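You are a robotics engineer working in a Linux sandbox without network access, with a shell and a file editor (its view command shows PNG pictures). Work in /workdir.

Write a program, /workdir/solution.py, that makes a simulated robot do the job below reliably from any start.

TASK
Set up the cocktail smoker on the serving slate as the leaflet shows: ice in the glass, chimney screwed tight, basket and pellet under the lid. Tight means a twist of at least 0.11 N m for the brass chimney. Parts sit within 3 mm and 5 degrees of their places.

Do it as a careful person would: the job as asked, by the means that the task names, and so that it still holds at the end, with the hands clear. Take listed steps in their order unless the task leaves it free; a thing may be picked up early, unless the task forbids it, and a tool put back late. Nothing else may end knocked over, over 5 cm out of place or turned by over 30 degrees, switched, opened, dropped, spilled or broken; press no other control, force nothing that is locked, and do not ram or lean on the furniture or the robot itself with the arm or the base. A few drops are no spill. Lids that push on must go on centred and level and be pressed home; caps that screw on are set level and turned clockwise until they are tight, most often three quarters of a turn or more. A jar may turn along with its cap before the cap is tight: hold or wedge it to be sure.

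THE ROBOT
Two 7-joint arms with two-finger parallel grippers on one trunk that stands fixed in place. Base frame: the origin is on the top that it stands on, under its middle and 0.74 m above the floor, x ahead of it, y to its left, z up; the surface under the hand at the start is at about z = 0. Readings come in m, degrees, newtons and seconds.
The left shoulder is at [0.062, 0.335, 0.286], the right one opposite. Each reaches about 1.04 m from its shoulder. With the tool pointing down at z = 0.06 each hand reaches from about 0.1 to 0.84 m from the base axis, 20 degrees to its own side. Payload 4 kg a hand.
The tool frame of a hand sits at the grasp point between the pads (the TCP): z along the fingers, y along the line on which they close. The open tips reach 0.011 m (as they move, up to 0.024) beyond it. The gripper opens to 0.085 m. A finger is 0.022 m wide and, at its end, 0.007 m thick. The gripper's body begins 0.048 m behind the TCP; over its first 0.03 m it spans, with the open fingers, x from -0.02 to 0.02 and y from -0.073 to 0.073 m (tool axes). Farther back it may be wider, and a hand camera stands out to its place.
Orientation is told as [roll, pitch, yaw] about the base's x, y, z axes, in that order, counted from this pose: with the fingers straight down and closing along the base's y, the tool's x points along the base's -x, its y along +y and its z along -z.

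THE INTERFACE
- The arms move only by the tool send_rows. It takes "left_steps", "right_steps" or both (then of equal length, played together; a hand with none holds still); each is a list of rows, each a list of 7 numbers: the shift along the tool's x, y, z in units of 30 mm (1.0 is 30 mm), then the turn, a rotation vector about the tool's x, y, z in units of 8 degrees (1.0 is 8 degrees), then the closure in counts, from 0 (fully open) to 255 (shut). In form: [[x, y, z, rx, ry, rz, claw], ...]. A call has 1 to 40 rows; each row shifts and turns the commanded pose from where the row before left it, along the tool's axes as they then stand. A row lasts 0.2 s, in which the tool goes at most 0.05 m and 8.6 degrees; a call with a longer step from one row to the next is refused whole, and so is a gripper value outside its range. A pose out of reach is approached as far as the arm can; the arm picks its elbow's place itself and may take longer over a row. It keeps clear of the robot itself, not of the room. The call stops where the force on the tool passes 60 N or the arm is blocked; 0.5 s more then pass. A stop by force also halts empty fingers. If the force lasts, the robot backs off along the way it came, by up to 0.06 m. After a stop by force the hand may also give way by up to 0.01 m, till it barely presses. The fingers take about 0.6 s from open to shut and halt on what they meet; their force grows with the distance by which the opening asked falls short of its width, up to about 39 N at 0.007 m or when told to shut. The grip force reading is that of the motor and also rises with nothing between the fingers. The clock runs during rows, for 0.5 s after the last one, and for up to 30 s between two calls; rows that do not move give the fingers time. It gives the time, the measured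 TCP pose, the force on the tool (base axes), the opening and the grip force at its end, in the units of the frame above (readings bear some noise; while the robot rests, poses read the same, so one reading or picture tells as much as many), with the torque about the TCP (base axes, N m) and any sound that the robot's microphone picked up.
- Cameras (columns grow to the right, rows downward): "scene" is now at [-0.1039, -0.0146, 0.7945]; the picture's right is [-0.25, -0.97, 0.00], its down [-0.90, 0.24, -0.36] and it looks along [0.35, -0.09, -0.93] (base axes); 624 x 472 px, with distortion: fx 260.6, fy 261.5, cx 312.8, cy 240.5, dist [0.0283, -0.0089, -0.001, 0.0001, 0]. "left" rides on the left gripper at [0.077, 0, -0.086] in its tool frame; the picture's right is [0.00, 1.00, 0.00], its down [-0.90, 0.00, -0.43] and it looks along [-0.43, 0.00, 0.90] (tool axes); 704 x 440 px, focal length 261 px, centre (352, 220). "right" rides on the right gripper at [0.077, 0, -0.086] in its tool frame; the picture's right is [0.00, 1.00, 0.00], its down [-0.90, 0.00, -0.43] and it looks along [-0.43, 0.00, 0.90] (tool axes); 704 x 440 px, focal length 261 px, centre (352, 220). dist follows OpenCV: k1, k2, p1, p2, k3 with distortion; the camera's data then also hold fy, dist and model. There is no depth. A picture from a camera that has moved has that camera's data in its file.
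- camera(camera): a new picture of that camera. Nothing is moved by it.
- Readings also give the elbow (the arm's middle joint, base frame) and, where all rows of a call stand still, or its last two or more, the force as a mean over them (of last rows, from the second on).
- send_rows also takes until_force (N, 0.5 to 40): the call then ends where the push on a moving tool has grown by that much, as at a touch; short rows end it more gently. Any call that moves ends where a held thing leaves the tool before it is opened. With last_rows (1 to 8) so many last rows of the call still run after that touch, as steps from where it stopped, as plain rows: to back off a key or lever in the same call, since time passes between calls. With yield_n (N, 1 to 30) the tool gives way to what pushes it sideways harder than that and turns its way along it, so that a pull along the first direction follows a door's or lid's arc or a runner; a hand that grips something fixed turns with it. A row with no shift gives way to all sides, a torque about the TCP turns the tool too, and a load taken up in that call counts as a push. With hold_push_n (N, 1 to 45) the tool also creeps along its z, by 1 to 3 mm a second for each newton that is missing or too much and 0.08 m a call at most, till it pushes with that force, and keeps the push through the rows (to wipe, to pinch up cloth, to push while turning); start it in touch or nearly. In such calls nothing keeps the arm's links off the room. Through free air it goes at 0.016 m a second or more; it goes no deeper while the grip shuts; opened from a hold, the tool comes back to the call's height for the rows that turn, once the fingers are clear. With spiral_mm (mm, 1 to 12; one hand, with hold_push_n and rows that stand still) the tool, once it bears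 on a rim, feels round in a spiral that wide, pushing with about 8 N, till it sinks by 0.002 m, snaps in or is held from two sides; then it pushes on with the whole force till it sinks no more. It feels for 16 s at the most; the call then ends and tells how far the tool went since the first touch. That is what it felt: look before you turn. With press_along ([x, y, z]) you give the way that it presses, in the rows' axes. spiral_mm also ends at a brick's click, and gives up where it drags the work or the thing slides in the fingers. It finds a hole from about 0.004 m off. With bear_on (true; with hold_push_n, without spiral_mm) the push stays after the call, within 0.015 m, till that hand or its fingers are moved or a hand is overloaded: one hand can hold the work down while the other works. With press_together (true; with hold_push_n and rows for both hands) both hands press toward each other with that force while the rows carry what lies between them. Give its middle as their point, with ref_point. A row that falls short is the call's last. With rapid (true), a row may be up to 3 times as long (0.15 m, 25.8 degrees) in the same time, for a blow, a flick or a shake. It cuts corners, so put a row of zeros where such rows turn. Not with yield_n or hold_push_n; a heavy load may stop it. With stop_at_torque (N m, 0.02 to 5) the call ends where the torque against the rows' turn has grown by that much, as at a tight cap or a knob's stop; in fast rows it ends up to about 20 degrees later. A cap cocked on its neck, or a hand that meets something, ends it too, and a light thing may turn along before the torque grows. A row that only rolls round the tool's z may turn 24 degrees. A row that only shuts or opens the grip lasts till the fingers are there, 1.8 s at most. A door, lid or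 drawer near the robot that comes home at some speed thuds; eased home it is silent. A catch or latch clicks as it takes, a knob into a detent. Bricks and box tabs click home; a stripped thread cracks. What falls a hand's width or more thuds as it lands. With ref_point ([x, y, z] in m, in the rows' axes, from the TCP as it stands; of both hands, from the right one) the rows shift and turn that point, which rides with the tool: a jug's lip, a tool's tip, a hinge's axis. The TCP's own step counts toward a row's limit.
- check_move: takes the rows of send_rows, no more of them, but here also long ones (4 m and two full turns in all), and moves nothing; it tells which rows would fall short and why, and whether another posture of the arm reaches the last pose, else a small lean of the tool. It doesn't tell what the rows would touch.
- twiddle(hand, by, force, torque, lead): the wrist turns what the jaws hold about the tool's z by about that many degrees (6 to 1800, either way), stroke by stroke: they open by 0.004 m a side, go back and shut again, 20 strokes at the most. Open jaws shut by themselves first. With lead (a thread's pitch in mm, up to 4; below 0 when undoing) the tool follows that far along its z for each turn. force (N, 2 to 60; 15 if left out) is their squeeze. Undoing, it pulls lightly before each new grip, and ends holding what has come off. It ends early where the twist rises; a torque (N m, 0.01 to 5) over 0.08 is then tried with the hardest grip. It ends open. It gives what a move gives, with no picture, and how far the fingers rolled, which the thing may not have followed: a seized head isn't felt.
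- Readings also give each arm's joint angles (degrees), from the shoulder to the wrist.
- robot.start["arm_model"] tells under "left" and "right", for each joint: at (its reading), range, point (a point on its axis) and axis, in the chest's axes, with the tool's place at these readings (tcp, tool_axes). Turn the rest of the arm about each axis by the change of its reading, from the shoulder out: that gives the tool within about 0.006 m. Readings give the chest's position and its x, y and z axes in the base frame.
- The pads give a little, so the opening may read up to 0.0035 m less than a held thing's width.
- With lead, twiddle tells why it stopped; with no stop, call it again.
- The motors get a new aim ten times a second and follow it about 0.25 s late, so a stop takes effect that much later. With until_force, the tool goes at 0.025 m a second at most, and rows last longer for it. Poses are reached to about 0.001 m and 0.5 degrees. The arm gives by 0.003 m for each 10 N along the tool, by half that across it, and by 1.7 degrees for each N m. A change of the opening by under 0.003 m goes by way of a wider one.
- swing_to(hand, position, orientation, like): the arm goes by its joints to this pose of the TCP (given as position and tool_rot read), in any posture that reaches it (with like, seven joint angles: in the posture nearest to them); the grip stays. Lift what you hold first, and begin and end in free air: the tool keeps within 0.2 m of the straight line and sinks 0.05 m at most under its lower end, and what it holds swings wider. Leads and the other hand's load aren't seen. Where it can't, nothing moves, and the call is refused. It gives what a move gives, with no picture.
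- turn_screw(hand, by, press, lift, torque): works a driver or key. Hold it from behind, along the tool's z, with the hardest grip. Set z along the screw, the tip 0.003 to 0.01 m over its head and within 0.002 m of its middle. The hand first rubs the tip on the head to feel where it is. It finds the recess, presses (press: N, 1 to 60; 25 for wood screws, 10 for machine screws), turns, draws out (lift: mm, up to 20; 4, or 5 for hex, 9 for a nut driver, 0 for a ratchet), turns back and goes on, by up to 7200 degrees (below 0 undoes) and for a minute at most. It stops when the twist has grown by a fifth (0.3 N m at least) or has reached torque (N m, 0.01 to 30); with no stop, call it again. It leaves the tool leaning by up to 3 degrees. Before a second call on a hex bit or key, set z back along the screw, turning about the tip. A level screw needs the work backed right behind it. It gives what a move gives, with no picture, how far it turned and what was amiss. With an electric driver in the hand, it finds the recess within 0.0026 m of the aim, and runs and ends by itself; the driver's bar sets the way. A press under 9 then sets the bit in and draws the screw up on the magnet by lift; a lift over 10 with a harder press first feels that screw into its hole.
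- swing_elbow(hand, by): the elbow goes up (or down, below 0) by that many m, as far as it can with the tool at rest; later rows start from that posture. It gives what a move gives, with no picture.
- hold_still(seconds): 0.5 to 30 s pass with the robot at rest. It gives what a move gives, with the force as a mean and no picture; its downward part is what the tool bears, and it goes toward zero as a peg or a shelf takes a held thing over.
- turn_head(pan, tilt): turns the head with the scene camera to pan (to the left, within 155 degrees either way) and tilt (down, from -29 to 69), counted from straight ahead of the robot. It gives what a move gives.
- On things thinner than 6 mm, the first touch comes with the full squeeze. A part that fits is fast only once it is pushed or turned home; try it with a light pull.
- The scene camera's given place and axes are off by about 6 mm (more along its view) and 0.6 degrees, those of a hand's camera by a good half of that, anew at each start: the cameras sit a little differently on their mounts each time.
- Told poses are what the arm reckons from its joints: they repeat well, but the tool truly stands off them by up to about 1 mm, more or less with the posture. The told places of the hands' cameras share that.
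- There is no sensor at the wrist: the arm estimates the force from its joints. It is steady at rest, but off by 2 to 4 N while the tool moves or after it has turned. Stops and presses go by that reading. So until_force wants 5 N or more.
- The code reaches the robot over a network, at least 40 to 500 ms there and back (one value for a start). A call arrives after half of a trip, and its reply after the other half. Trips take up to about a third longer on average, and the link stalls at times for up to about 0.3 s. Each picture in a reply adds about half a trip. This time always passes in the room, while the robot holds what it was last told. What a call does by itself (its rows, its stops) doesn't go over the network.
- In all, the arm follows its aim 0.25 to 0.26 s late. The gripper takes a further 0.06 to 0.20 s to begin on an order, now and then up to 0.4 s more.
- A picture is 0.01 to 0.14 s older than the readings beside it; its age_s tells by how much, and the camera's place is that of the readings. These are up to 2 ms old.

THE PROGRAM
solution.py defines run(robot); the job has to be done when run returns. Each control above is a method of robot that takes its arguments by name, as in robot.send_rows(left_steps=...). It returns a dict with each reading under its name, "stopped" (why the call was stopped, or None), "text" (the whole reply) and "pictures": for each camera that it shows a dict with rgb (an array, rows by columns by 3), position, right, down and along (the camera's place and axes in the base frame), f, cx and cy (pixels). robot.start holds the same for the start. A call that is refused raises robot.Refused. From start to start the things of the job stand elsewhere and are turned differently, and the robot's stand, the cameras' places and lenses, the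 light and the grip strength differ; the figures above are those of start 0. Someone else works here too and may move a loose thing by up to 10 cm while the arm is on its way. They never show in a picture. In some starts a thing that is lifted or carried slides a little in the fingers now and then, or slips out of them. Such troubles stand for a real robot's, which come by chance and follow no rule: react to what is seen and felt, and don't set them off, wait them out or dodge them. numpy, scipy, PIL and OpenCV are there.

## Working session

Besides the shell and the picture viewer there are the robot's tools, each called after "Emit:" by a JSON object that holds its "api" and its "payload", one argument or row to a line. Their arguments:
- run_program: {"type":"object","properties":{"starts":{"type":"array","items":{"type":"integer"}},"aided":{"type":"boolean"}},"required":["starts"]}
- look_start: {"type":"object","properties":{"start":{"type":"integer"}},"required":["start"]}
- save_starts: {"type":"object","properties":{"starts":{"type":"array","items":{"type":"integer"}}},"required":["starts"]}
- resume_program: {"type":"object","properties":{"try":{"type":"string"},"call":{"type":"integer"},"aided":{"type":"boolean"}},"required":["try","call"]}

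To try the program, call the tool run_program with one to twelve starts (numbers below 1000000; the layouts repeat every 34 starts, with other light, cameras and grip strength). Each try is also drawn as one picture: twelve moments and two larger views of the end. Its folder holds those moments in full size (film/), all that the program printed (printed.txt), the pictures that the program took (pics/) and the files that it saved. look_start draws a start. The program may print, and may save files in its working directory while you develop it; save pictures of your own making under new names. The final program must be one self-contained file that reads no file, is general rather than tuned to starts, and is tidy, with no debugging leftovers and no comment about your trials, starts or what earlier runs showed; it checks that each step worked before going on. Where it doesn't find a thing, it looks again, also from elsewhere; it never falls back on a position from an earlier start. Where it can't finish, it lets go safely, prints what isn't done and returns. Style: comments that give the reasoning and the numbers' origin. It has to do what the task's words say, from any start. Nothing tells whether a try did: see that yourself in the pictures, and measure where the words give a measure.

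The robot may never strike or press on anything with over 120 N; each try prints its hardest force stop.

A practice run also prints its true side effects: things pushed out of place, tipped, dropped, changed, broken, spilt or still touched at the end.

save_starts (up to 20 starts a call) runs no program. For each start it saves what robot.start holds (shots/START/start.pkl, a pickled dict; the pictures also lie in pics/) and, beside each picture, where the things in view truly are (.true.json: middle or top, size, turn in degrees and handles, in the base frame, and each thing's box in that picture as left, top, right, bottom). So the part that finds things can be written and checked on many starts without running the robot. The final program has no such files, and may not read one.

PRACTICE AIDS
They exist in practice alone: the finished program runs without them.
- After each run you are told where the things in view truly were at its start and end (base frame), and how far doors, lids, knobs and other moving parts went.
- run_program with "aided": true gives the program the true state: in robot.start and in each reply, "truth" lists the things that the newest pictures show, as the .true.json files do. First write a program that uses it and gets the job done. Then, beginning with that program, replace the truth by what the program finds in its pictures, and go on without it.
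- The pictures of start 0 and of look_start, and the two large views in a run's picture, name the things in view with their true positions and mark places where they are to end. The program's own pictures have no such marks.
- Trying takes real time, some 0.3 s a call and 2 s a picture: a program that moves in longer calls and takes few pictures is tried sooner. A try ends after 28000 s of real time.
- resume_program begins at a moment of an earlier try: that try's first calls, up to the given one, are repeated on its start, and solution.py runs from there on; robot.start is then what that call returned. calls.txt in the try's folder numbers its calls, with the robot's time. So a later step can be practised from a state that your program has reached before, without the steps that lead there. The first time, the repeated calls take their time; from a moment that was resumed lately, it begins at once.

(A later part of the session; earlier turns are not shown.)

```bash
cd /workdir; wc -l src/*.py dev/*.py | tail -50; cat src/a_head.py src/b_parts.py
```

```text
    82 src/a_head.py
   178 src/b_parts.py
   164 src/c_find.py
   142 src/c_sight.py
   183 src/d_arm.py
   131 src/e_room.py
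   152 dev/aided.py
    42 dev/b_parts_old.py
   173 dev/d_arm_old.py
    16 dev/e1.py
    18 dev/e2.py
    36 dev/e3.py
    23 dev/e4.py
    17 dev/e5.py
    33 dev/e6.py
    17 dev/e7.py
   131 dev/e_room_old.py
    26 dev/layouts.py
   108 dev/lib0.py
    27 dev/mont.py
    12 dev/reach.py
     5 dev/t1.py
    26 dev/t10.py
    15 dev/t11.py
    13 dev/t12.py
    20 dev/t13.py
    23 dev/t14.py
    19 dev/t15.py
     9 dev/t16.py
    19 dev/t17.py
    10 dev/t2.py
     5 dev/t3.py
    11 dev/t4.py
    16 dev/t5.py
    13 dev/t6.py
    28 dev/t7.py
    11 dev/t8.py
    37 dev/t9.py
    14 dev/tab.py
    32 dev/vl.py
     9 dev/x1.py
  2046 total
"""Sets up the cocktail smoker on its serving slate, in the order of the leaflet.

The hands' cameras survey the table and calibrate themselves on the parts. Each part is then
looked at closely, carried low, centred on what bears it and lowered till it is felt to sit.
Lengths are in metres, angles in degrees and forces in newtons, unless said otherwise.
"""
from itertools import combinations, islice, product

import cv2
import numpy as np
from scipy import ndimage
from scipy.linalg import block_diag
from scipy.spatial.transform import Rotation

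UP = np.array([0.0, 0.0, 1.0])


class Setback(Exception):
    """A step went wrong in a way that another attempt may mend."""


def wrap(angle, period=360.0):
    return (angle + period / 2) % period - period / 2


def bearing(vector):
    return np.degrees(np.arctan2(vector[1], vector[0]))


def unit(vectors):
    return vectors / np.maximum(np.linalg.norm(vectors, axis=-1, keepdims=True), 1e-9)


def turn(axes, angles):
    return Rotation.from_euler(axes, angles, degrees=True).as_matrix()


def frame(origin, axes=np.eye(3)):
    result = np.eye(4)
    result[:3, :3], result[:3, 3] = axes, origin
    return result


def standing(x, y, z=0.0, yaw=0.0):
    return frame([x, y, z], turn("z", yaw))


def carry(place, points):
    """Points of a frame, told in the frame that it is given in."""
    return np.asarray(points) @ place[:3, :3].T + place[:3, 3]


def carry_edges(place, edges):
    return np.hstack([carry(place, edges[:, :3]), edges[:, 3:] @ place[:3, :3].T])


def carry_balls(place, balls):
    return np.column_stack([carry(place, balls[:, :3]), balls[:, 3]])


def nudged(place, step):
    """The frame after a small step [shift, rotation vector] about its own origin."""
    return frame(place[:3, 3] + step[:3], Rotation.from_rotvec(step[3:]).as_matrix() @ place[:3, :3])


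def step_between(place, other):
    spin = Rotation.from_matrix(other[:3, :3] @ place[:3, :3].T).as_rotvec()
    return np.concatenate([other[:3, 3] - place[:3, 3], spin])


def tilt(place):
    return np.degrees(np.arccos(np.clip(place[2, 2], -1, 1)))


def lean(place, yaw):
    """How far a frame's z leans toward the yaw, and how far to the side of it."""
    axis = turn("z", -yaw) @ place[:3, 2]
    return np.degrees([np.arctan2(axis[0], axis[2]), np.arcsin(np.clip(axis[1], -1, 1))])


def thinned(rows, count):
    return rows[np.unique(np.linspace(0, len(rows) - 1, count).astype(int))]


# ---------------------------------------------------------------------------------------------
# The parts. A part's frame is at the middle of its foot with z along its axis. Sizes (in mm)
# and colours are measured on the kit itself.
# ---------------------------------------------------------------------------------------------

def circle(radius, height, x=0.0):
    """Rows of [point, tangent] round a level circle, about 3 mm apart."""
    angles = np.linspace(0, 2 * np.pi, max(20, int(radius / 0.0005)), endpoint=False)
    out = np.column_stack([np.cos(angles), np.sin(angles), 0 * angles])
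    return np.hstack([radius * out + [x, 0, height], np.cross(UP, out)])


def line(start, end):
    """Rows of [point, tangent] along a line, about 3 mm apart."""
    span = np.subtract(end, start)
    count = int(np.linalg.norm(span) / 0.003)
    points = start + (np.arange(count)[:, None] + 1) / (count + 1) * span
    return np.hstack([points, np.tile(unit(span), (count, 1))])


class Turned:
    """A solid of revolution, from the corners (radius, height) of its half section."""

    def __init__(self, colour, *corners, shown=None, place=np.eye(4)):
        self.colour, self.place, self.inverse = colour, place, np.linalg.inv(place)
        self.corners = np.array(corners) / 1000
        self.sides = list(zip(self.corners, np.roll(self.corners, -1, axis=0)))
        rings = self.corners if shown is None else self.corners[list(shown)]
        self.creases = np.vstack([circle(r, z) for r, z in rings if r])
        # The section in cells of 0.25 mm, a cell thinner so that the solid hides no own edge.
        section = cv2.fillPoly(np.zeros((480, 200), np.uint8), [np.int32(self.corners * 4000 + [0, 2])], 1)
        self.section = cv2.erode(section, np.ones((3, 3))).astype(bool)
        middles = np.vstack([line([r0, 0, z0], [r1, 0, z1])[::2] for (r0, z0), (r1, z1) in self.sides if r0 + r1])
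        self.skin = carry(place, np.vstack([circle(r, z)[::3, :3] for r, _, z in middles[:, :3]]))

    def holds(self, points):
        x, y, z = np.moveaxis(carry(self.inverse, points) * 4000, -1, 0)
        return self.section[np.clip(z + 2.5, 0, 479).astype(int), np.minimum(np.hypot(x, y) + 0.5, 199).astype(int)]

    def distance(self, points):
        x, y, z = carry(self.inverse, points).T
        from_corners = np.column_stack([np.hypot(x, y), z])[:, None] - self.corners
        spans = np.roll(self.corners, -1, axis=0) - self.corners
        shares = np.clip(np.sum(from_corners * spans, axis=2) / np.sum(spans ** 2, axis=1), 0, 1)
        gaps = np.linalg.norm(from_corners - shares[..., None] * spans, axis=2)
        return gaps.min(axis=1) * ~self.holds(points)

    def edges(self, eye):
        """The creases, and the lines along which the curved sides turn away from the eye."""
        eye = carry(self.inverse, eye)
        rows = [self.creases]
        for (r0, z0), (r1, z1) in self.sides:
            if z1 - z0 < 0.004:
                continue
            grazing = (r0 + (r1 - r0) * (eye[2] - z0) / (z1 - z0)) / max(np.hypot(*eye[:2]), 1e-6)
            if abs(grazing) < 1:
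                for angle in np.arctan2(eye[1], eye[0]) + np.arccos(grazing) * np.array([1, -1]):
                    out = np.array([np.cos(angle), np.sin(angle), 0])
                    rows.append(line(r0 * out + z0 * UP, r1 * out + z1 * UP))
        return carry_edges(self.place, np.vstack(rows))


class Block:
    """A box, with the mouths of any recesses as further edges."""

    def __init__(self, colour, size, mouths=(), rounding=0.0):
        self.colour, self.middle = colour, UP * size / 2000
        self.half = (np.array(size) / 2 - rounding) / 1000
        corners = [self.middle + signs * self.half for signs in product((-1, 1), repeat=3)]
        sides = [line(a, b) for a, b in combinations(corners, 2) if np.sum(a != b) == 1]
        self.creases = np.vstack([*sides, *mouths])
        self.rounding = rounding / 1000
        spread = np.linspace(-0.85, 0.85, 7)
        self.skin = self.middle + np.array(list(product(spread, spread, [1]))) * size / 2000

    def holds(self, points):
        return np.all(np.abs(points - self.middle) < self.half + 0.7 * self.rounding - 0.0003, axis=-1)

    def distance(self, points):
        beyond = np.maximum(np.abs(points - self.middle) - self.half, 0)
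        return np.linalg.norm(beyond, axis=1) - self.rounding

    def edges(self, eye):
        if not self.rounding:
            return self.creases
        # A rounded edge shows only where it is the outline, and there at its tangent ray.
        points, tangents = np.hsplit(self.creases, 2)
        corner = unit((points - self.middle) * (1 - np.abs(tangents)))
        out = unit(np.cross(eye - points, tangents))
        lean = np.sum(out * corner, axis=1, keepdims=True)
        return np.hstack([points + self.rounding * np.sign(lean) * out, tangents])[np.abs(lean[:, 0]) > 0.7]


class Part:
    """grip: the height of the fingertips on it and its width there. waist: the same for
    standing it up. rim: the height over the table of what it must pass on its way in, and
    seat that of its foot once it is in. period: the turn after which it looks the same again,
    0 if it is round. tumbles: the tilts at which it can lie after a fall."""

    def __init__(self, name, *solids, grip=(0, 0), waist=(0, 0), rim=0, seat=0, period=0, tumbles=()):
        self.name, self.solids, self.period, self.tumbles = name, solids, period, tumbles
        self.grip, self.waist, (self.rim, self.seat) = np.array([grip, waist, (rim, seat)]) / 1000
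        self.points = np.vstack([np.vstack([solid.skin, solid.edges(UP)[:, :3]]) for solid in solids])
        self.height = self.points[:, 2].max()
        self.radius = np.hypot(*self.points[:, :2].T).max()
        self.middle = UP * self.height / 2
        self.reach = np.linalg.norm(self.points - self.middle, axis=1).max()
        self.clear = solids[0].colour is CLEAR

    def hides(self, place, points, eye):
        """Which of the points it hides from the eye."""
        inverse = np.linalg.inv(place)
        points, eye = carry(inverse, points), carry(inverse, eye)
        rays = unit(eye - points)
        abreast = np.maximum(np.sum((self.middle - points) * rays, axis=1), 0)
        hidden = np.linalg.norm(points + abreast[:, None] * rays - self.middle, axis=1) < self.reach
        if hidden.any():
            steps = np.maximum(abreast[hidden, None] - self.reach, 0) + np.arange(0.001, 2 * self.reach, 0.002)
            passed = points[hidden, None] + steps[..., None] * rays[hidden, None]
            hidden[hidden] = np.any([solid.holds(passed).any(axis=1) for solid in self.solids], axis=0)
        return hidden


# Ranges of brightness, redness and yellowness, as View.tones tells them.
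STONE = ((-0.7, -0.15), (0.09, 0.16), (0.06, 0.14))
RED = ((-0.9, 0.1), (0.6, 1.3), (-0.05, 0.3))
OAK = ((-0.7, 0.25), (0.32, 0.52), (0.28, 0.55))
BROWN = ((-0.7, 0.1), (0.3, 0.55), (0.2, 0.55))
WALNUT = ((-1.1, -0.25), (0.2, 0.42), (0.07, 0.25))
BRASS = ((-1.0, 0.6), (0.12, 0.55), (0.52, 1.5))
BLACK = ((-2.5, -0.7), (-0.04, 0.12), (-0.05, 0.1))
STEEL = ((-0.8, 1.0), (0.05, 0.2), (0.03, 0.16))
CLEAR = ((-0.5, 1.0), (-0.03, 0.2), (-0.03, 0.16))
WHITE = ((0.25, 1.2), (0.09, 0.22), (0.06, 0.2))
TABLE = ((-0.9, 0.4), (-0.04, 0.045), (-0.04, 0.04))
GLASS_RECESS, TORCH_RECESS = -0.028, 0.058    # along the slate, from its middle
SLATE = Part("serving slate",
             Block(STONE, (179.6, 104.6, 18),
                   mouths=(circle(0.033, 0.018, GLASS_RECESS), circle(0.0175, 0.018, TORCH_RECESS))),
             period=360)
DISH = Part("ice dish", Turned(WHITE, (0, 0), (31, 0), (35.5, 10), (33, 10), (29, 4), (0, 4), shown=(1, 2)))
GLASS = Part("rocks glass",
             Turned(CLEAR, (0, 0), (32, 0), (33.5, 84), (30.8, 84), (29.5, 14), (0, 14), shown=(1, 2, 3)),
             grip=(60, 66.5), waist=(45, 65.5), rim=18, seat=8, tumbles=(89, 180))
ICE = Part("ice block", Block(CLEAR, (36, 36, 36), rounding=4), grip=(27, 36), rim=92, seat=22, period=90)
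SEAL = Part("rim seal",
            Turned(RED, (25.5, 0), (30, 0), (30, 7), (34.5, 7), (34.5, 11), (25.5, 10.5)),
            grip=(5, 68.5), waist=(9, 68.5), rim=92, seat=85, tumbles=(180,))
TOP = Part("smoke top",
           Turned(OAK, (12.5, 0), (24.5, 0), (24.5, 9), (44, 9), (44, 17), (40, 20), (25.4, 20),
                  (25.4, 35.5), (12.5, 35.5), shown=(0, 1, 2, 3, 4, 6, 7, 8)),
           grip=(24, 51), waist=(0, 49), rim=96, seat=88, tumbles=(180,))
CHIMNEY = Part("brass chimney",
               Turned(BRASS, (7.5, 0), (11.5, 0), (11.5, 10), (18.4, 10), (18.4, 27.5), (15, 27.5),
                      (15, 14), (7.5, 14)),
               grip=(15, 37.5), waist=(16, 37.5), rim=124, seat=118.5, tumbles=(55, 90, 180))
BASKET = Part("mesh basket",
              Turned(STEEL, (0, 0), (13.5, 0), (13.7, 24), (12.1, 24), (12, 2), (0, 2)),
              grip=(17, 27), waist=(12, 27), rim=142, seat=128, tumbles=(90, 180))
PELLET = Part("wood pellet",
              Turned(BROWN, (0, 0), (8.5, 0), (9.8, 2), (9.8, 31.3), (0, 31.3)),
              grip=(24.5, 20), waist=(14, 20), rim=152, seat=131, tumbles=(90,))
LID = Part("snuffer lid",
           Turned(WALNUT, (21, 0), (25.5, 0), (25.5, 38), (21, 47), (7, 47), (7, 55), (11, 58), (11, 67),
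                  (8, 70), (0, 70), (0, 42), (21, 42)),
           grip=(55, 22), waist=(20, 51), rim=163, seat=124, tumbles=(90, 117))
TORCH = Part("bar torch",
             Turned(BLACK, (0, 0), (16.5, 0), (16.5, 74), (13, 80), (0, 80)),
             Turned(STEEL, (0, 80), (13, 80), (13, 104), (11, 106), (0, 106), shown=(2, 3)),
             Turned(BRASS, (0, 12), (7, 12), (7, 22), (8, 22), (8, 34), (0, 34), shown=(3, 4),
                    place=frame([0, 0, 0.098], turn("y", 90))),
             grip=(87, 26), waist=(48, 33), rim=18, seat=8, period=360, tumbles=(90,))
# The leaflet's steps: each part, and the one that it is centred on.
STEPS = {GLASS: SLATE, ICE: GLASS, SEAL: GLASS, TOP: SEAL, CHIMNEY: TOP, BASKET: CHIMNEY,
         PELLET: BASKET, LID: TOP, TORCH: SLATE}
FLOORS = {DISH: 0.004, SLATE: 0.018}    # what a loose part may stand on, besides the table
```

```bash
cd /workdir; cat src/c_sight.py src/c_find.py
```

```text
# ---------------------------------------------------------------------------------------------
# Seeing. A part's edges are drawn into the pictures and its place is shifted until they lie on
# edges that the pictures show.
# ---------------------------------------------------------------------------------------------

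CAMERA_ON_TOOL = frame([0.077, 0.0, -0.086], turn("zy", [90, -25.5]))
ALONG_NORMAL = np.arange(-10, 10.1, 0.5)    # where an edge is looked for, in pixels


class View:
    """A picture from a hand's camera."""

    def __init__(self, arm, picture):
        self.arm = arm
        self.told = frame(picture["position"], np.column_stack([picture[axis] for axis in ("right", "down", "along")]))
        self.tool = self.told @ np.linalg.inv(CAMERA_ON_TOOL)
        self.focus = picture["f"]
        self.centre = np.array([picture["cx"], picture["cy"]]) - 0.5
        rgb = cv2.GaussianBlur(np.float32(picture["rgb"]), (0, 0), 0.7)
        # Colours are told against the blue table, which takes out brightness and colour cast.
        lit = cv2.resize(rgb, None, fx=1 / 8, fy=1 / 8, interpolation=cv2.INTER_AREA).reshape(-1, 3)
        blueness = np.log((lit[:, 2] + 30) / (lit[:, 0] + 30))
        self.table = np.median(lit[blueness > np.percentile(blueness, 92) - 0.06], axis=0)
        self.rgb = rgb / np.maximum(self.table, 1)
        self.open = np.ones(rgb.shape[:2], np.uint8)
        for corners in hand_blocks(arm.opening):
            outline = cv2.convexHull(np.int32(self.project(carry(self.tool, corners)).round()))
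            cv2.fillConvexPoly(self.open, outline, 0)
        self.open = cv2.erode(self.open, np.ones((5, 5)), borderValue=0)

    @property
    def camera(self):
        return self.told @ self.arm.mount

    def project(self, points):
        seen = carry(np.linalg.inv(self.camera), points)
        return self.centre + self.focus * seen[..., :2] / np.maximum(seen[..., 2:], 1e-3)

    @staticmethod
    def sample(image, pixels):
        flat = np.float32(pixels).reshape(-1, 2)
        # OpenCV wants the pixels as a map of moderate width.
        rows = np.pad(flat, ((0, 256 - len(flat) % 256), (0, 0))).reshape(-1, 256, 2)
        values = cv2.remap(image, rows, None, cv2.INTER_LINEAR)
        return values.reshape(-1, *image.shape[2:])[:len(flat)].reshape(pixels.shape[:-1] + image.shape[2:])

    def tones(self, pixels):
        """(brightness, redness, yellowness) as logarithms; the table has 0, 0, 0."""
        red, green, blue = np.moveaxis(np.log(self.sample(self.rgb, pixels) * 0.9 + 0.1), -1, 0)
        return np.stack([(red + green + blue) / 3, red - green, green - blue], axis=-1)

    def shows(self, points, things):
        shown = self.sample(self.open, self.project(points)) > 0
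        for part, place in things.items():
            shown[shown] = ~part.hides(place, points[shown], self.camera[:3, 3])
        return shown

    def edges_of(self, part, things):
        """The rows [point, tangent] of the part's edges in sight, in its own frame."""
        place = things[part]
        eye = carry(np.linalg.inv(place), self.camera[:3, 3])
        edges = np.vstack([solid.edges(eye) for solid in part.solids])
        return edges[self.shows(carry(place, edges[:, :3]), things)]

    def trace(self, part, edges, place):
        """The contrast across each edge point, and the pixels by which the point shifts for a
        step of the part (base axes) and of the camera on its mount."""
        camera = self.camera
        points, tangents = np.hsplit(carry_edges(np.linalg.inv(camera) @ place, edges), 2)
        normals = unit(np.cross(points, tangents)[:, :2])
        flat = points[:, :2] / points[:, 2:]
        pixels = self.centre + self.focus * flat
        outward = pixels - self.project(carry(place, part.middle))
        normals *= np.where(np.sum(normals * outward, axis=1, keepdims=True) < 0, -1, 1)
        slope = np.column_stack([normals, -np.sum(normals * flat, axis=1)]) * self.focus / points[:, 2:]
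        by_mount = -np.hstack([slope, np.cross(points, slope)])
        slope = slope @ camera[:3, :3].T
        by_place = np.hstack([slope, np.cross(edges[:, :3] @ place[:3, :3].T, slope)])
        steps = np.arange(-10.5, 10.6, 0.5)[:, None]
        colours = self.sample(self.rgb, pixels[:, None] + steps * normals[:, None])
        contrast = np.linalg.norm(stress_hue(colours[:, 2:] - colours[:, :-2]), axis=2)
        if part is ICE:
            # Its outline is faint and the lines within it are bright: seek the outermost edge.
            contrast = np.minimum(3 * contrast, 0.25) + 0.03 * contrast
            beyond = ndimage.maximum_filter1d(contrast, 7, axis=1)[:, np.minimum(np.arange(41) + 7, 40)]
            contrast = np.maximum(contrast - 0.8 * beyond, 0)
        return contrast, by_place, by_mount


def stress_hue(rgb):
    """A change of hue counts for more than one of brightness, which a shadow makes as well."""
    return rgb @ np.float32(2.5 * np.eye(3) - 0.5)


def nearest_edges(contrast, window, blur=0.0):
    """For each edge point, how far off the best edge within the window is, and its clearness."""
    if blur:
        contrast = ndimage.gaussian_filter1d(np.minimum(contrast, 0.3), 2 * blur, axis=1)
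    before, here, after = contrast[:, :-2], contrast[:, 1:-1], contrast[:, 2:]
    clear = here ** 2 / (here ** 2 + 0.08 ** 2) * ((here >= before) & (here > after))
    offsets = ALONG_NORMAL[1:-1] + 0.25 * (after - before) / np.maximum(2 * here - before - after, 1e-6) * (clear > 0)
    best = np.arange(len(here)), np.argmax(clear * here ** 0.3 * np.exp(-0.5 * (offsets / window) ** 2), axis=1)
    return offsets[best], clear[best] * np.exp(-0.5 * (offsets[best] / window) ** 2)


def leeway(across, up, tip, yaw):
    """How far a place is expected to be off, as a covariance; from millimetres and degrees."""
    return np.diag([across / 1000, across / 1000, up / 1000, *np.radians([tip, tip, yaw])]) ** 2


def fit(views, things, leeways, windows=(5, 4, 4, 3, 3, 2, 1.5, 1, 1), mounts=()):
    """Shifts the parts that have a leeway, and the cameras of the arms in mounts, till the
    edges match. Gives the new places of all things."""
    things, expected = dict(things), dict(things)
    slots = {key: slice(6 * i, 6 * i + 6) for i, key in enumerate([*leeways, *mounts])}
    firmness = np.linalg.inv(block_diag(*leeways.values(), *[leeway(3.5, 4.5, 0.4, 0.4)] * len(mounts)))
    for turn_number, window in enumerate(windows):
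        if turn_number % 3 == 0:
            sightings = [(view, part, view.edges_of(part, things)) for view in views for part in leeways]
        strayed = [step_between(expected[part], things[part]) for part in leeways]
        strayed += [step_between(np.eye(4), arm.mount) for arm in mounts]
        matrix, pull = firmness.copy(), -firmness @ np.concatenate(strayed)
        for view, part, edges in sightings:
            if len(edges) < 8:
                continue
            contrast, by_place, by_mount = view.trace(part, edges, things[part])
            offsets, weights = nearest_edges(contrast, window, max(window - 2, 0) * 0.7)
            slopes = np.zeros((len(edges), len(pull)))
            slopes[:, slots[part]] = by_place
            if view.arm in mounts:
                slopes[:, slots[view.arm]] = by_mount
            # Neighbouring points err together, so each counts as if it were a pixel off.
            matrix += slopes.T * weights @ slopes
            pull += slopes.T * weights @ offsets
        step = np.linalg.solve(matrix, pull)
        for part in leeways:
            things[part] = nudged(things[part], step[slots[part]])
        for arm in mounts:
            arm.mount = nudged(arm.mount, step[slots[arm]])
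    return things


def likeness(tones, colour):
    """1 within the colour's ranges, fading beyond them by about the pictures' grain."""
    low, high = np.float32(colour).T
    beyond = np.maximum(np.maximum(low - tones, tones - high), 0) / np.float32([0.1, 0.025, 0.025])
    return np.exp(-np.sum(beyond ** 2, axis=-1))


def match(views, things, part):
    """The share of the part's edges that the views bear out, times that of its skin."""
    edges_found, skin_found = [np.zeros(5)], [np.zeros(1)]
    for view in views:
        edges = view.edges_of(part, things)
        if len(edges):
            edges_found.append(nearest_edges(view.trace(part, edges, things[part])[0], 0.8)[1])
        for solid in part.solids:
            skin = carry(things[part], solid.skin)
            tones = view.tones(view.project(skin[view.shows(skin, things)]))
            skin_found.append(likeness(tones, solid.colour))
    return np.concatenate(edges_found).mean() * np.sqrt(np.concatenate(skin_found).mean())


def is_gone(view, things, part):
    """Whether the view shows nothing but bare table where the part was."""
    points = carry(things[part], part.points)
    others = {other: place for other, place in things.items() if other is not part}
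    if np.linalg.norm(points[0] - view.camera[:3, 3]) > 0.5 or view.shows(points, others).mean() < 0.8:
        return False
    bare = likeness(view.tones(view.project(points)), TABLE).mean()
    return bare > 0.7 and match([view], fit([view], things, {part: leeway(1, 1, 0.1, 3)}), part) < 0.1


# ---------------------------------------------------------------------------------------------
# Finding. Thrown onto a level plane, all views agree on what lies at that plane's height.
# ---------------------------------------------------------------------------------------------

def lies(part, fallen):
    """The ways in which the part may rest on a floor, with its middle over the origin."""
    for tipped in (0, *part.tumbles) if fallen else (0,):
        yaws = np.arange(0, 360 if tipped % 180 else part.period or 1, 5 if part is SLATE else 15)
        # A fallen torch rolls on till its nozzle props it.
        for spin, yaw in product((-75, 75) if tipped and part is TORCH else (0,), yaws):
            axes = turn("zyz", [spin, tipped, yaw])
            yield frame([*-(axes @ part.middle)[:2], -np.min(part.points @ axes[2])], axes)


class Sweep:
    CELL = 0.002
    WAYS = np.radians(np.arange(0, 180, 22.5))

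    def __init__(self, views, low, high):
        self.views, self.low, self.maps = views, np.array(low), {}
        x, y = np.meshgrid(*[np.arange(a, b, self.CELL) for a, b in zip(low, high)], indexing="ij")
        self.grid = np.stack([x, y, 0 * x], axis=-1)

    def blend(self, height, measure):
        """The mean of a measure over the views; the nearer ones have more say."""
        total, says = 0.0, 0.1
        for view in self.views:
            pixels = view.project(self.grid + UP * height)
            distance = np.linalg.norm(self.grid + UP * height - view.camera[:3, 3], axis=-1)
            say = np.float32(view.sample(view.open, pixels) * (0.4 / np.maximum(distance, 0.35)) ** 4)
            total, says = total + say * measure(view, pixels), says + say
        return total / says

    def edge_map(self, height):
        """For each of the WAYS, how plainly an edge runs that way through each cell."""
        def plainness(view, pixels):
            dx, dy = np.gradient(stress_hue(view.sample(view.rgb, pixels)), axis=(0, 1))
            xx, xy, yy = (np.einsum("ijk,ijk->ij", a, b) for a, b in ((dx, dx), (dx, dy), (dy, dy)))
            cos, sin = np.float32([np.cos(self.WAYS), np.sin(self.WAYS)])[..., None, None]
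            return ((xx * sin ** 2 - 2 * xy * sin * cos + yy * cos ** 2) / (xx + yy + 0.04 ** 2)) ** 3

        level = round(height / 0.004)
        if level not in self.maps:
            self.maps[level] = self.blend(level * 0.004, plainness)
        return self.maps[level]

    def colour_map(self, height, colour):
        level = round(height / 0.008)
        if (level, colour) not in self.maps:
            self.maps[level, colour] = self.blend(
                level * 0.008, lambda view, pixels: likeness(view.tones(pixels), colour))
        return self.maps[level, colour]

    def footprint(self, points):
        hull = cv2.convexHull(np.int32(np.round((points[:, :2] - self.low) / self.CELL))[:, ::-1].copy())
        return cv2.fillConvexPoly(np.zeros(self.grid.shape[:2], np.uint8), hull, 1) > 0

    def score(self, part, lie, bare):
        """For each cell, how well the part would fit there, lying so and seen from above."""
        def at(cells, point):
            return np.roll(cells, -np.round(point[:2] / self.CELL).astype(int), axis=(0, 1))

        eye = carry(np.linalg.inv(lie), 10 * UP)
        edges = carry_edges(lie, np.vstack([solid.edges(eye) for solid in part.solids]))
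        edges = edges[~part.hides(lie, edges[:, :3], 10 * UP) & (np.abs(edges[:, 5]) < 0.7)]
        edges = edges[edges[:, 2] > np.min(carry(lie, part.points)[:, 2]) + 0.008]
        edge = np.mean([at(self.edge_map(row[2])[round(bearing(row[3:]) / 22.5) % 8], row)
                        for row in thinned(edges, 50)], axis=0)
        colour = []
        for solid in part.solids:
            skin = carry(lie, solid.skin + 0.12 * (solid.skin.mean(axis=0) - solid.skin))
            cells = bare if part.clear else self.colour_map(skin[:, 2].mean(), solid.colour)
            colour += [at(cells, point) for point in thinned(skin, 25)]
        return (edge + 0.1 * (not part.clear)) * np.mean(colour, axis=0)

    def guesses(self, part, things, fallen=False):
        """(score, place) of where the part may be among the things: best first, no two alike."""
        bare = np.minimum(1.4 * self.colour_map(0, TABLE), 1)
        floor, free = np.zeros(bare.shape), np.ones(bare.shape, bool)
        for other, place in things.items():
            covered = self.footprint(carry(place, other.points * [0.85, 0.85, 1]))
            if other in FLOORS:
                floor[covered] = FLOORS[other]
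                bare[covered] = fallen or other is DISH
            elif other is not part:
                free[covered] = False
        # What is printed on the leaflets has no bare floor round it.
        free = free * np.minimum(0.4 + 1.5 * ndimage.uniform_filter(bare, int(2 * part.reach / self.CELL) + 25), 1)
        found = []
        for lie, raised_by in product(lies(part, fallen), (0, FLOORS[SLATE]) if fallen else (0,)):
            fitting = free * (np.abs(floor - raised_by) < 0.009)
            if not fitting.any():
                continue
            score = self.score(part, standing(0, 0, raised_by) @ lie, bare) * fitting
            peaks = np.argwhere((score == ndimage.maximum_filter(score, 11)) & (score > 0))
            for i, j in peaks[np.argsort(-score[tuple(peaks.T)])[:8]]:
                found.append((score[i, j], frame(self.grid[i, j] + UP * floor[i, j]) @ lie))
        given = []
        for score, place in sorted(found, key=lambda pair: -pair[0]):
            steps = [step_between(place, other) for other in given]
            if all(np.linalg.norm(step[:3]) > 0.015 or np.linalg.norm(step[3:]) > 0.5 for step in steps):
                given.append(place)
                yield score, place

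    def clutter(self, known):
        """The distance to all that is not among the known sets of points, as a function.

        Where no view shows bare table something stands, up to where a view sees past it."""
        table = self.colour_map(0, TABLE) > 0.4
        centre, size, angle = cv2.minAreaRect(np.float32(self.grid[ndimage.binary_opening(table, iterations=4)][:, :2]))
        taken = self.footprint(cv2.boxPoints((centre, np.subtract(size, 0.03), angle))) & ~table
        taken &= ~ndimage.binary_dilation(np.any([self.footprint(points) for points in known], axis=0), iterations=4)
        taken = ndimage.binary_opening(taken)[::2, ::2]
        pasts = []
        for view in self.views:
            pixels = np.indices(view.open.shape[::-1]).T
            pasts.append(cv2.erode(np.uint8(likeness(view.tones(pixels), TABLE) > 0.6) * view.open, np.ones((3, 3))))
        layers = []
        for height in np.arange(0, 0.3, 2 * self.CELL):
            layers.append(taken.copy())
            points = self.grid[::2, ::2][taken] + UP * height
            if height > 0.01:
                taken[taken] = ~np.any([view.sample(past, view.project(points))
                                        for view, past in zip(self.views, pasts)], axis=0)
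        field = np.float32(ndimage.distance_transform_edt(~np.stack(layers, axis=-1)))

        def distance(points):
            cells = (points - [*self.low, 0]) / (2 * self.CELL)
            within = np.clip(cells, 0, np.array(field.shape) - 1)
            return 2 * self.CELL * (ndimage.map_coordinates(field, within.T, order=1) + np.linalg.norm(cells - within, axis=1))
        return distance
```

```bash
cd /workdir; cat src/d_arm.py src/e_room.py
```

```text
# ---------------------------------------------------------------------------------------------
# The arms. A tool pose is [x, y, z, yaw, pitch]: the closing line always stays level, so the
# pads lie flat on an upright part however far the hand leans.
# ---------------------------------------------------------------------------------------------

FINGERS_DOWN = np.diag([-1.0, 1.0, -1.0])
FULL_OPENING = 0.0853
ROW_SHIFT, ROW_TURN = 0.030, 8.0                  # the units of a row
UPPER_ARM, FOREARM, HAND = 0.4208, 0.3144, 0.3095  # from arm_model; HAND is wrist to TCP
# Shoulder to wrist with the elbow bent by 141 and by 22 degrees, inside its range of 145 to 2.
NEAREST, FARTHEST = 0.265, 0.722
SHOULDERS = {"left": np.array([0.06, 0.33, 0.286]), "right": np.array([0.06, -0.33, 0.286])}


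def tool_frame(pose):
    return frame(pose[:3], turn("yz", [pose[4], pose[3]]) @ FINGERS_DOWN)


def raised(pose, by):
    return pose + [0.0, 0.0, by, 0.0, 0.0]


def tip_reach(opening):
    """How far the tips stand beyond the TCP: they swing on links of 57 mm."""
    return np.sqrt(0.057 ** 2 - (opening / 2 - 0.0052) ** 2) - 0.0325


def hand_balls(opening):
    """The hand, its camera and the wrist as balls [x, y, z, radius] in the tool's frame."""
    tip, half = tip_reach(opening), opening / 2
    knuckle = np.array([half + 0.024, tip - 0.050])
    hinge = np.array([0.052 + 0.14 * opening, -0.070])
    finger = [(x, half + 0.0035, tip - 0.003, 0.004) for x in (-0.008, 0.0, 0.008)]
    for x in (-0.006, 0.006):
        finger += [(x, half + 0.007, tip - back, 0.007) for back in (0.013, 0.023, 0.033)]
        finger += [(x * 1.4, half + 0.010, tip - 0.046, 0.011)]
        finger += [(x, *(knuckle + (hinge - knuckle) * k), 0.011) for k in (0, 0.33, 0.67, 1)]
    finger += [(0.077, 0.015, -0.095, 0.022), (0.055, 0.025, -0.155, 0.025)]
    trunk = [(0, 0, z, 0.039) for z in (-0.085, -0.11, -0.135)] + [(0.05, 0, -0.105, 0.025)]
    trunk += [(0, 0, z, 0.046) for z in np.arange(-0.17, -0.33, -0.03)]
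    return np.vstack([finger, np.array(finger) * [1, -1, 1, 1], trunk])


class Arm:
    def __init__(self, robot, side):
        self.robot, self.side = robot, side
        self.shoulder = SHOULDERS[side]
        self.sense = 1.0 if side == "right" else -1.0   # the arms' roll joints are mirrored
        self.reply = robot.start
        self.claw = 0.0
        self.parked = False

    def read(self, name):
        return np.array(self.reply[f"{self.side}_{name}"])

    @property
    def opening(self):
        return float(self.read("grip_width"))

    @property
    def frame(self):
        return frame(self.read("position"), turn("xyz", self.read("tool_rot")) @ FINGERS_DOWN)

    @property
    def pose(self):
        """The present pose; its yaw is counted on through the wrist's range, not wrapped."""
        _, pitch, yaw = self.read("tool_rot")
        pose = np.array([*self.read("position"), yaw, pitch])
        wound = self.middle_yaw(pose) + self.sense * self.read("joint angles")[6]
        pose[3] = wound + wrap(yaw - wound)
        return pose

    def wrist(self, pose):
        return pose[:3] - HAND * tool_frame(pose)[:3, 2] - self.shoulder

    def middle_yaw(self, pose):
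        """The yaw with the last joint in the middle of its range: camera away from the arm."""
        return bearing(self.wrist(pose)) + 180.0

    def winding(self, pose):
        return wrap(pose[3] - self.middle_yaw(pose))

    def unwound(self, pose):
        """The same pose with the yaw that lies within the wrist's range."""
        return np.array([*pose[:3], self.middle_yaw(pose) + self.winding(pose), pose[4]])

    def shortfall(self, pose):
        """By how much the pose is out of reach; below 0, the room to spare."""
        wrist = self.wrist(pose)
        span = np.linalg.norm(wrist)
        # Right over the shoulder the arm would have to spin round.
        return max(NEAREST - span, span - FARTHEST, 0.17 - np.hypot(*wrist[:2]))

    def send(self, rows, **options):
        rows = [[float(value) for value in row] for row in rows]
        for first in range(0, len(rows), 40):
            steps = {f"{self.side}_steps": rows[first:first + 40]}
            self.reply = self.robot.send_rows(**steps, **options)
            if self.reply["stopped"]:
                break
        return self.reply["stopped"]

    def rows(self, poses):
        rows, before = [], self.frame
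        for pose in poses:
            after = tool_frame(pose)
            step = np.linalg.inv(before) @ after
            spin = Rotation.from_matrix(step[:3, :3]).as_rotvec(degrees=True)
            rows.append([*step[:3, 3] / ROW_SHIFT, *spin / ROW_TURN, self.claw])
            before = after
        return np.array(rows).tolist()

    def can_follow(self, poses):
        """The robot's own verdict, which also knows how far it keeps from itself."""
        self.verdict = self.robot.check_move(**{f"{self.side}_steps": self.rows(poses)})["text"]
        return "fall short" not in self.verdict

    def move(self, *poses, pace=0.03, spin=7.0, **options):
        """Straight lines through the poses, by at most pace and spin in a row."""
        path, before = [], self.pose
        for pose in poses:
            change = pose - before
            rows = max(np.linalg.norm(change[:3]) / pace, np.hypot(*change[3:]) / spin, 1)
            path += list(np.linspace(before, pose, int(np.ceil(rows)) + 1)[1:])
            before = pose
        self.parked = False
        return self.send(self.rows(path), **options)

    def near(self, pose):
        """The pose with its yaw counted as the present one is."""
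        yaw = self.pose[3]
        return np.array([*pose[:3], yaw + wrap(pose[3] - yaw), pose[4]])

    def settle(self, pose, pace=0.015, within=0.0004):
        """A move ends up to 1 mm off, but the readings show it: make up the rest."""
        for _ in range(4):
            stopped = self.move(self.near(pose), pace=pace)
            if stopped:
                raise Setback(stopped)
            miss = np.linalg.norm((self.pose - pose)[:3] * [1, 1, 0.5])
            if miss < within:
                return
        if miss > 0.003:
            raise Setback(f"the {self.side} hand falls {miss * 1000:.0f} mm short")

    def grip(self, opening):
        self.claw = float(np.clip(255 * (1 - opening / FULL_OPENING), 0, 255))
        self.send([[0, 0, 0, 0, 0, 0, self.claw]])

    def swing(self, pose):
        """Goes by the joints to a fingers-down pose, with the elbow straight up."""
        wrist = self.wrist(pose)
        span = np.linalg.norm(wrist)
        elbow = np.arccos((span ** 2 - UPPER_ARM ** 2 - FOREARM ** 2) / (2 * UPPER_ARM * FOREARM))
        rise = np.arccos((span ** 2 + UPPER_ARM ** 2 - FOREARM ** 2) / (2 * UPPER_ARM * span))
        lean, elbow = np.degrees([np.arccos(wrist[2] / span) - rise, elbow])
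        joints = [self.sense * bearing(wrist), lean, 0, elbow, 0, 180 - lean - elbow,
                  self.sense * self.winding(pose)]
        self.reply = self.robot.swing_to(
            hand=self.side, position=[float(v) for v in pose[:3]],
            orientation=[0.0, 0.0, float(wrap(pose[3]))], like=[float(v) for v in joints])
        self.parked = False

    def park(self):
        """Out to its own side, clear of everything that the other arm reaches."""
        if not self.parked:
            here = self.pose
            rest = self.unwound(np.array([0.22, -0.88 * self.sense, 0.28, 180 - 75 * self.sense, 0]))
            front = np.array([0.36, -0.40 * self.sense, 0.33, (here[3] + rest[3]) / 2, 0.0])
            self.move(raised(here, max(0.25 - here[2], 0.0)), front, rest, pace=0.045)
            self.parked = True



def hand_blocks(opening):
    """What the hand hides of its own camera's picture, as corners of boxes in the tool's frame."""
    tip, half = tip_reach(opening), opening / 2
    blocks = [list(product((-0.02, 0.02), (-0.045, 0.045), (-0.052, -0.07)))]
    for side in (1, -1):
        blocks.append(list(product((-0.0115, 0.0115), side * (half + np.array([0, 0.015])), (tip, tip - 0.045))))
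        blocks.append(list(product((-0.018, 0.018), side * (half + np.array([0, 0.045])), (tip - 0.038, -0.075))))
    return np.array(blocks)

# ---------------------------------------------------------------------------------------------
# What is where, and ways for the hands among it.
# ---------------------------------------------------------------------------------------------

# The robot's own columns as (foot, head, radius): the head's stand and pole, the arms' bases.
COLUMNS = (((0, 0, 0), (0, 0, 0.03), 0.056), ((-0.09, 0, 0.08), (0.045, 0, 0.08), 0.038),
           ((0.015, 0, 0.12), (-0.2, 0, 0.7), 0.028),
           ((0.06, 0.33, 0), (0.06, 0.33, 0.18), 0.047), ((0.06, 0.33, 0.26), (0.06, 0.33, 0.6), 0.07),
           ((0.06, -0.33, 0), (0.06, -0.33, 0.18), 0.047), ((0.06, -0.33, 0.26), (0.06, -0.33, 0.6), 0.07))
LEANS = (0, 5, -5, 10, -10, 15, -15, 20, -20, 25, -25, 30, -30)


def part_balls(part):
    """A held part as rings of small balls in its own frame."""
    angles = np.radians(np.arange(0, 360, 30))
    radii, heights = np.array(part.outline).T
    levels = list(part.outline) + [(np.interp(z, heights, radii), z)
                                   for z in np.arange(0.02, part.height, 0.02)]
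    balls = [(r * np.cos(a), r * np.sin(a), z, 0.001) for r, z in levels for a in angles]
    return np.array(balls + [(0.026, 0, 0.098, 0.01)] * (part is TORCH))


def moved_balls(pose, balls):
    return np.column_stack([carry(pose, balls[:, :3]), balls[:, 3]])


def approach_opening(part):
    """8 mm to spare on each side: several times what the cameras are off by."""
    return min(part.width + 0.016, FULL_OPENING)


def grip_pose(part, place, yaw, pitch):
    """The tool pose that holds the upright part; a leaning finger's corner needs more height."""
    tips = place[:3, 3] + UP * (part.grip + 0.008 * abs(np.sin(np.radians(pitch))))
    pose = np.array([*tips, yaw, pitch])
    axis = tool_frame(pose)[:3, 2]
    pose[:3] -= tip_reach(part.width) * axis
    return pose


class Room:
    def __init__(self):
        self.at = {}            # part -> frame
        self.clutter = None     # distance to all else that stands about, as a function of points

    def clearance(self, balls, without=()):
        """The least gap between the balls and the surroundings, the table apart."""
        points = balls[:, :3]
        gaps = self.clutter(points)
        for foot, head, radius in COLUMNS:
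            along = np.subtract(head, foot)
            share = np.clip((points - foot) @ along / (along @ along), 0, 1)
            off = np.linalg.norm(points - foot - share[:, None] * along, axis=1)
            gaps = np.minimum(gaps, off - radius)
        for part, place in self.at.items():
            if part in without:
                continue
            local = carry(np.linalg.inv(place), points)
            if part is SLATE:
                beyond = np.maximum(np.abs(local) - [*SLATE_HALF, SLATE.height], 0)
                gaps = np.minimum(gaps, np.linalg.norm(beyond, axis=1))
                continue
            if part is TORCH:
                gaps = np.minimum(gaps, np.linalg.norm(local - [0.025, 0, 0.098], axis=1) - 0.012)
            out = np.hypot(local[:, 0], local[:, 1])
            for (r0, z0), (r1, z1) in zip(part.outline, part.outline[1:]):
                over = np.maximum(np.maximum(local[:, 2] - z1, z0 - local[:, 2]), 0)
                gaps = np.minimum(gaps, np.hypot(np.maximum(out - max(r0, r1), 0), over))
        return float(np.min(gaps - balls[:, 3]))

    def stance_cost(self, arm, pose, opening, rise, without):
        """How poor a place the pose is to come straight down on, from that much higher."""
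        shortfall = max(arm.shortfall(pose), arm.shortfall(raised(pose, rise)))
        winding = abs(arm.winding(pose))
        if shortfall > 0 or winding > 165:
            return np.inf
        balls = moved_balls(tool_frame(pose), hand_balls(opening))
        swept = np.vstack([balls + [0, 0, up, 0] for up in (0, 0.015, 0.03, 0.06, rise)])
        gap = self.clearance(swept, without)
        return (100 * max(0.02 - gap, 0) + 1500 * max(0.005 - gap, 0)
                + 20 * max(shortfall + 0.02, 0) + 0.6 * (winding / 150) ** 2 + abs(pose[4]) / 20)

    def grips(self, arms, part, target, without=()):
        """(cost, arm, pose to pick, pose to put) for taking the part to the target, best first."""
        source = self.at[part]
        twist = bearing(target[:, 0]) - bearing(source[:, 0])
        # The ice is held by two faces, the torch across its head, clear of nozzle and trigger.
        step = min(part.period, 180.0) or 15.0
        yaws = bearing(source[:, 0]) + np.arange(0, 360, step)
        rise = max(0.11, target[2, 3] + 0.04)
        options = []
        for arm in arms:
            for pitch in LEANS:
                picks = [grip_pose(part, source, yaw, pitch) for yaw in yaws]
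                puts = [grip_pose(part, target, yaw + twist, pitch) for yaw in yaws]
                put_costs = [self.stance_cost(arm, pose, part.width + 0.008, 0.07, (part, *without))
                             for pose in puts]
                for i, pick in enumerate(picks):
                    j = i if part is TORCH else np.argmin(put_costs)
                    cost = put_costs[j] + 0.15 * arm.parked
                    if cost < np.inf:
                        cost += self.stance_cost(arm, pick, approach_opening(part), rise, (part,))
                    if cost < np.inf:
                        options.append((cost, arm, arm.unwound(pick), arm.unwound(puts[j])))
        return sorted(options, key=lambda option: option[0])

    def way(self, arm, goal, balls, without=(), floor=0.0):
        """Poses that lead up, across and down to the goal, no higher than is needed."""
        start = arm.pose
        across = np.cross(UP, goal[:3] - start[:3])[:2]
        across /= max(np.linalg.norm(across), 1e-6)
        shares = np.linspace(0, 1, 25)
        lowest = max(start[2], goal[2], floor)
        best, choice = np.inf, None
        for level in lowest + np.arange(0, 0.25, 0.02):
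            for bulge in (0, 0.06, -0.06, 0.12, -0.12, 0.18, -0.18):
                cost = level - lowest + 0.3 * abs(bulge)
                if cost >= best:
                    continue
                path = start + shares[:, None] * (goal - start)
                path[:, :2] += bulge * np.sin(np.pi * shares)[:, None] * across
                path[:, 2] = level
                swept = np.vstack([moved_balls(tool_frame(pose), balls) for pose in path])
                gap = self.clearance(swept, without)
                cost += 6 * max(0.025 - gap, 0) + 100 * max(0.01 - gap, 0)
                cost += 30 * max(0, *(arm.shortfall(pose) for pose in path[::2]))
                if cost < best:
                    best, choice = cost, path
        return [*choice[::4], goal]
```

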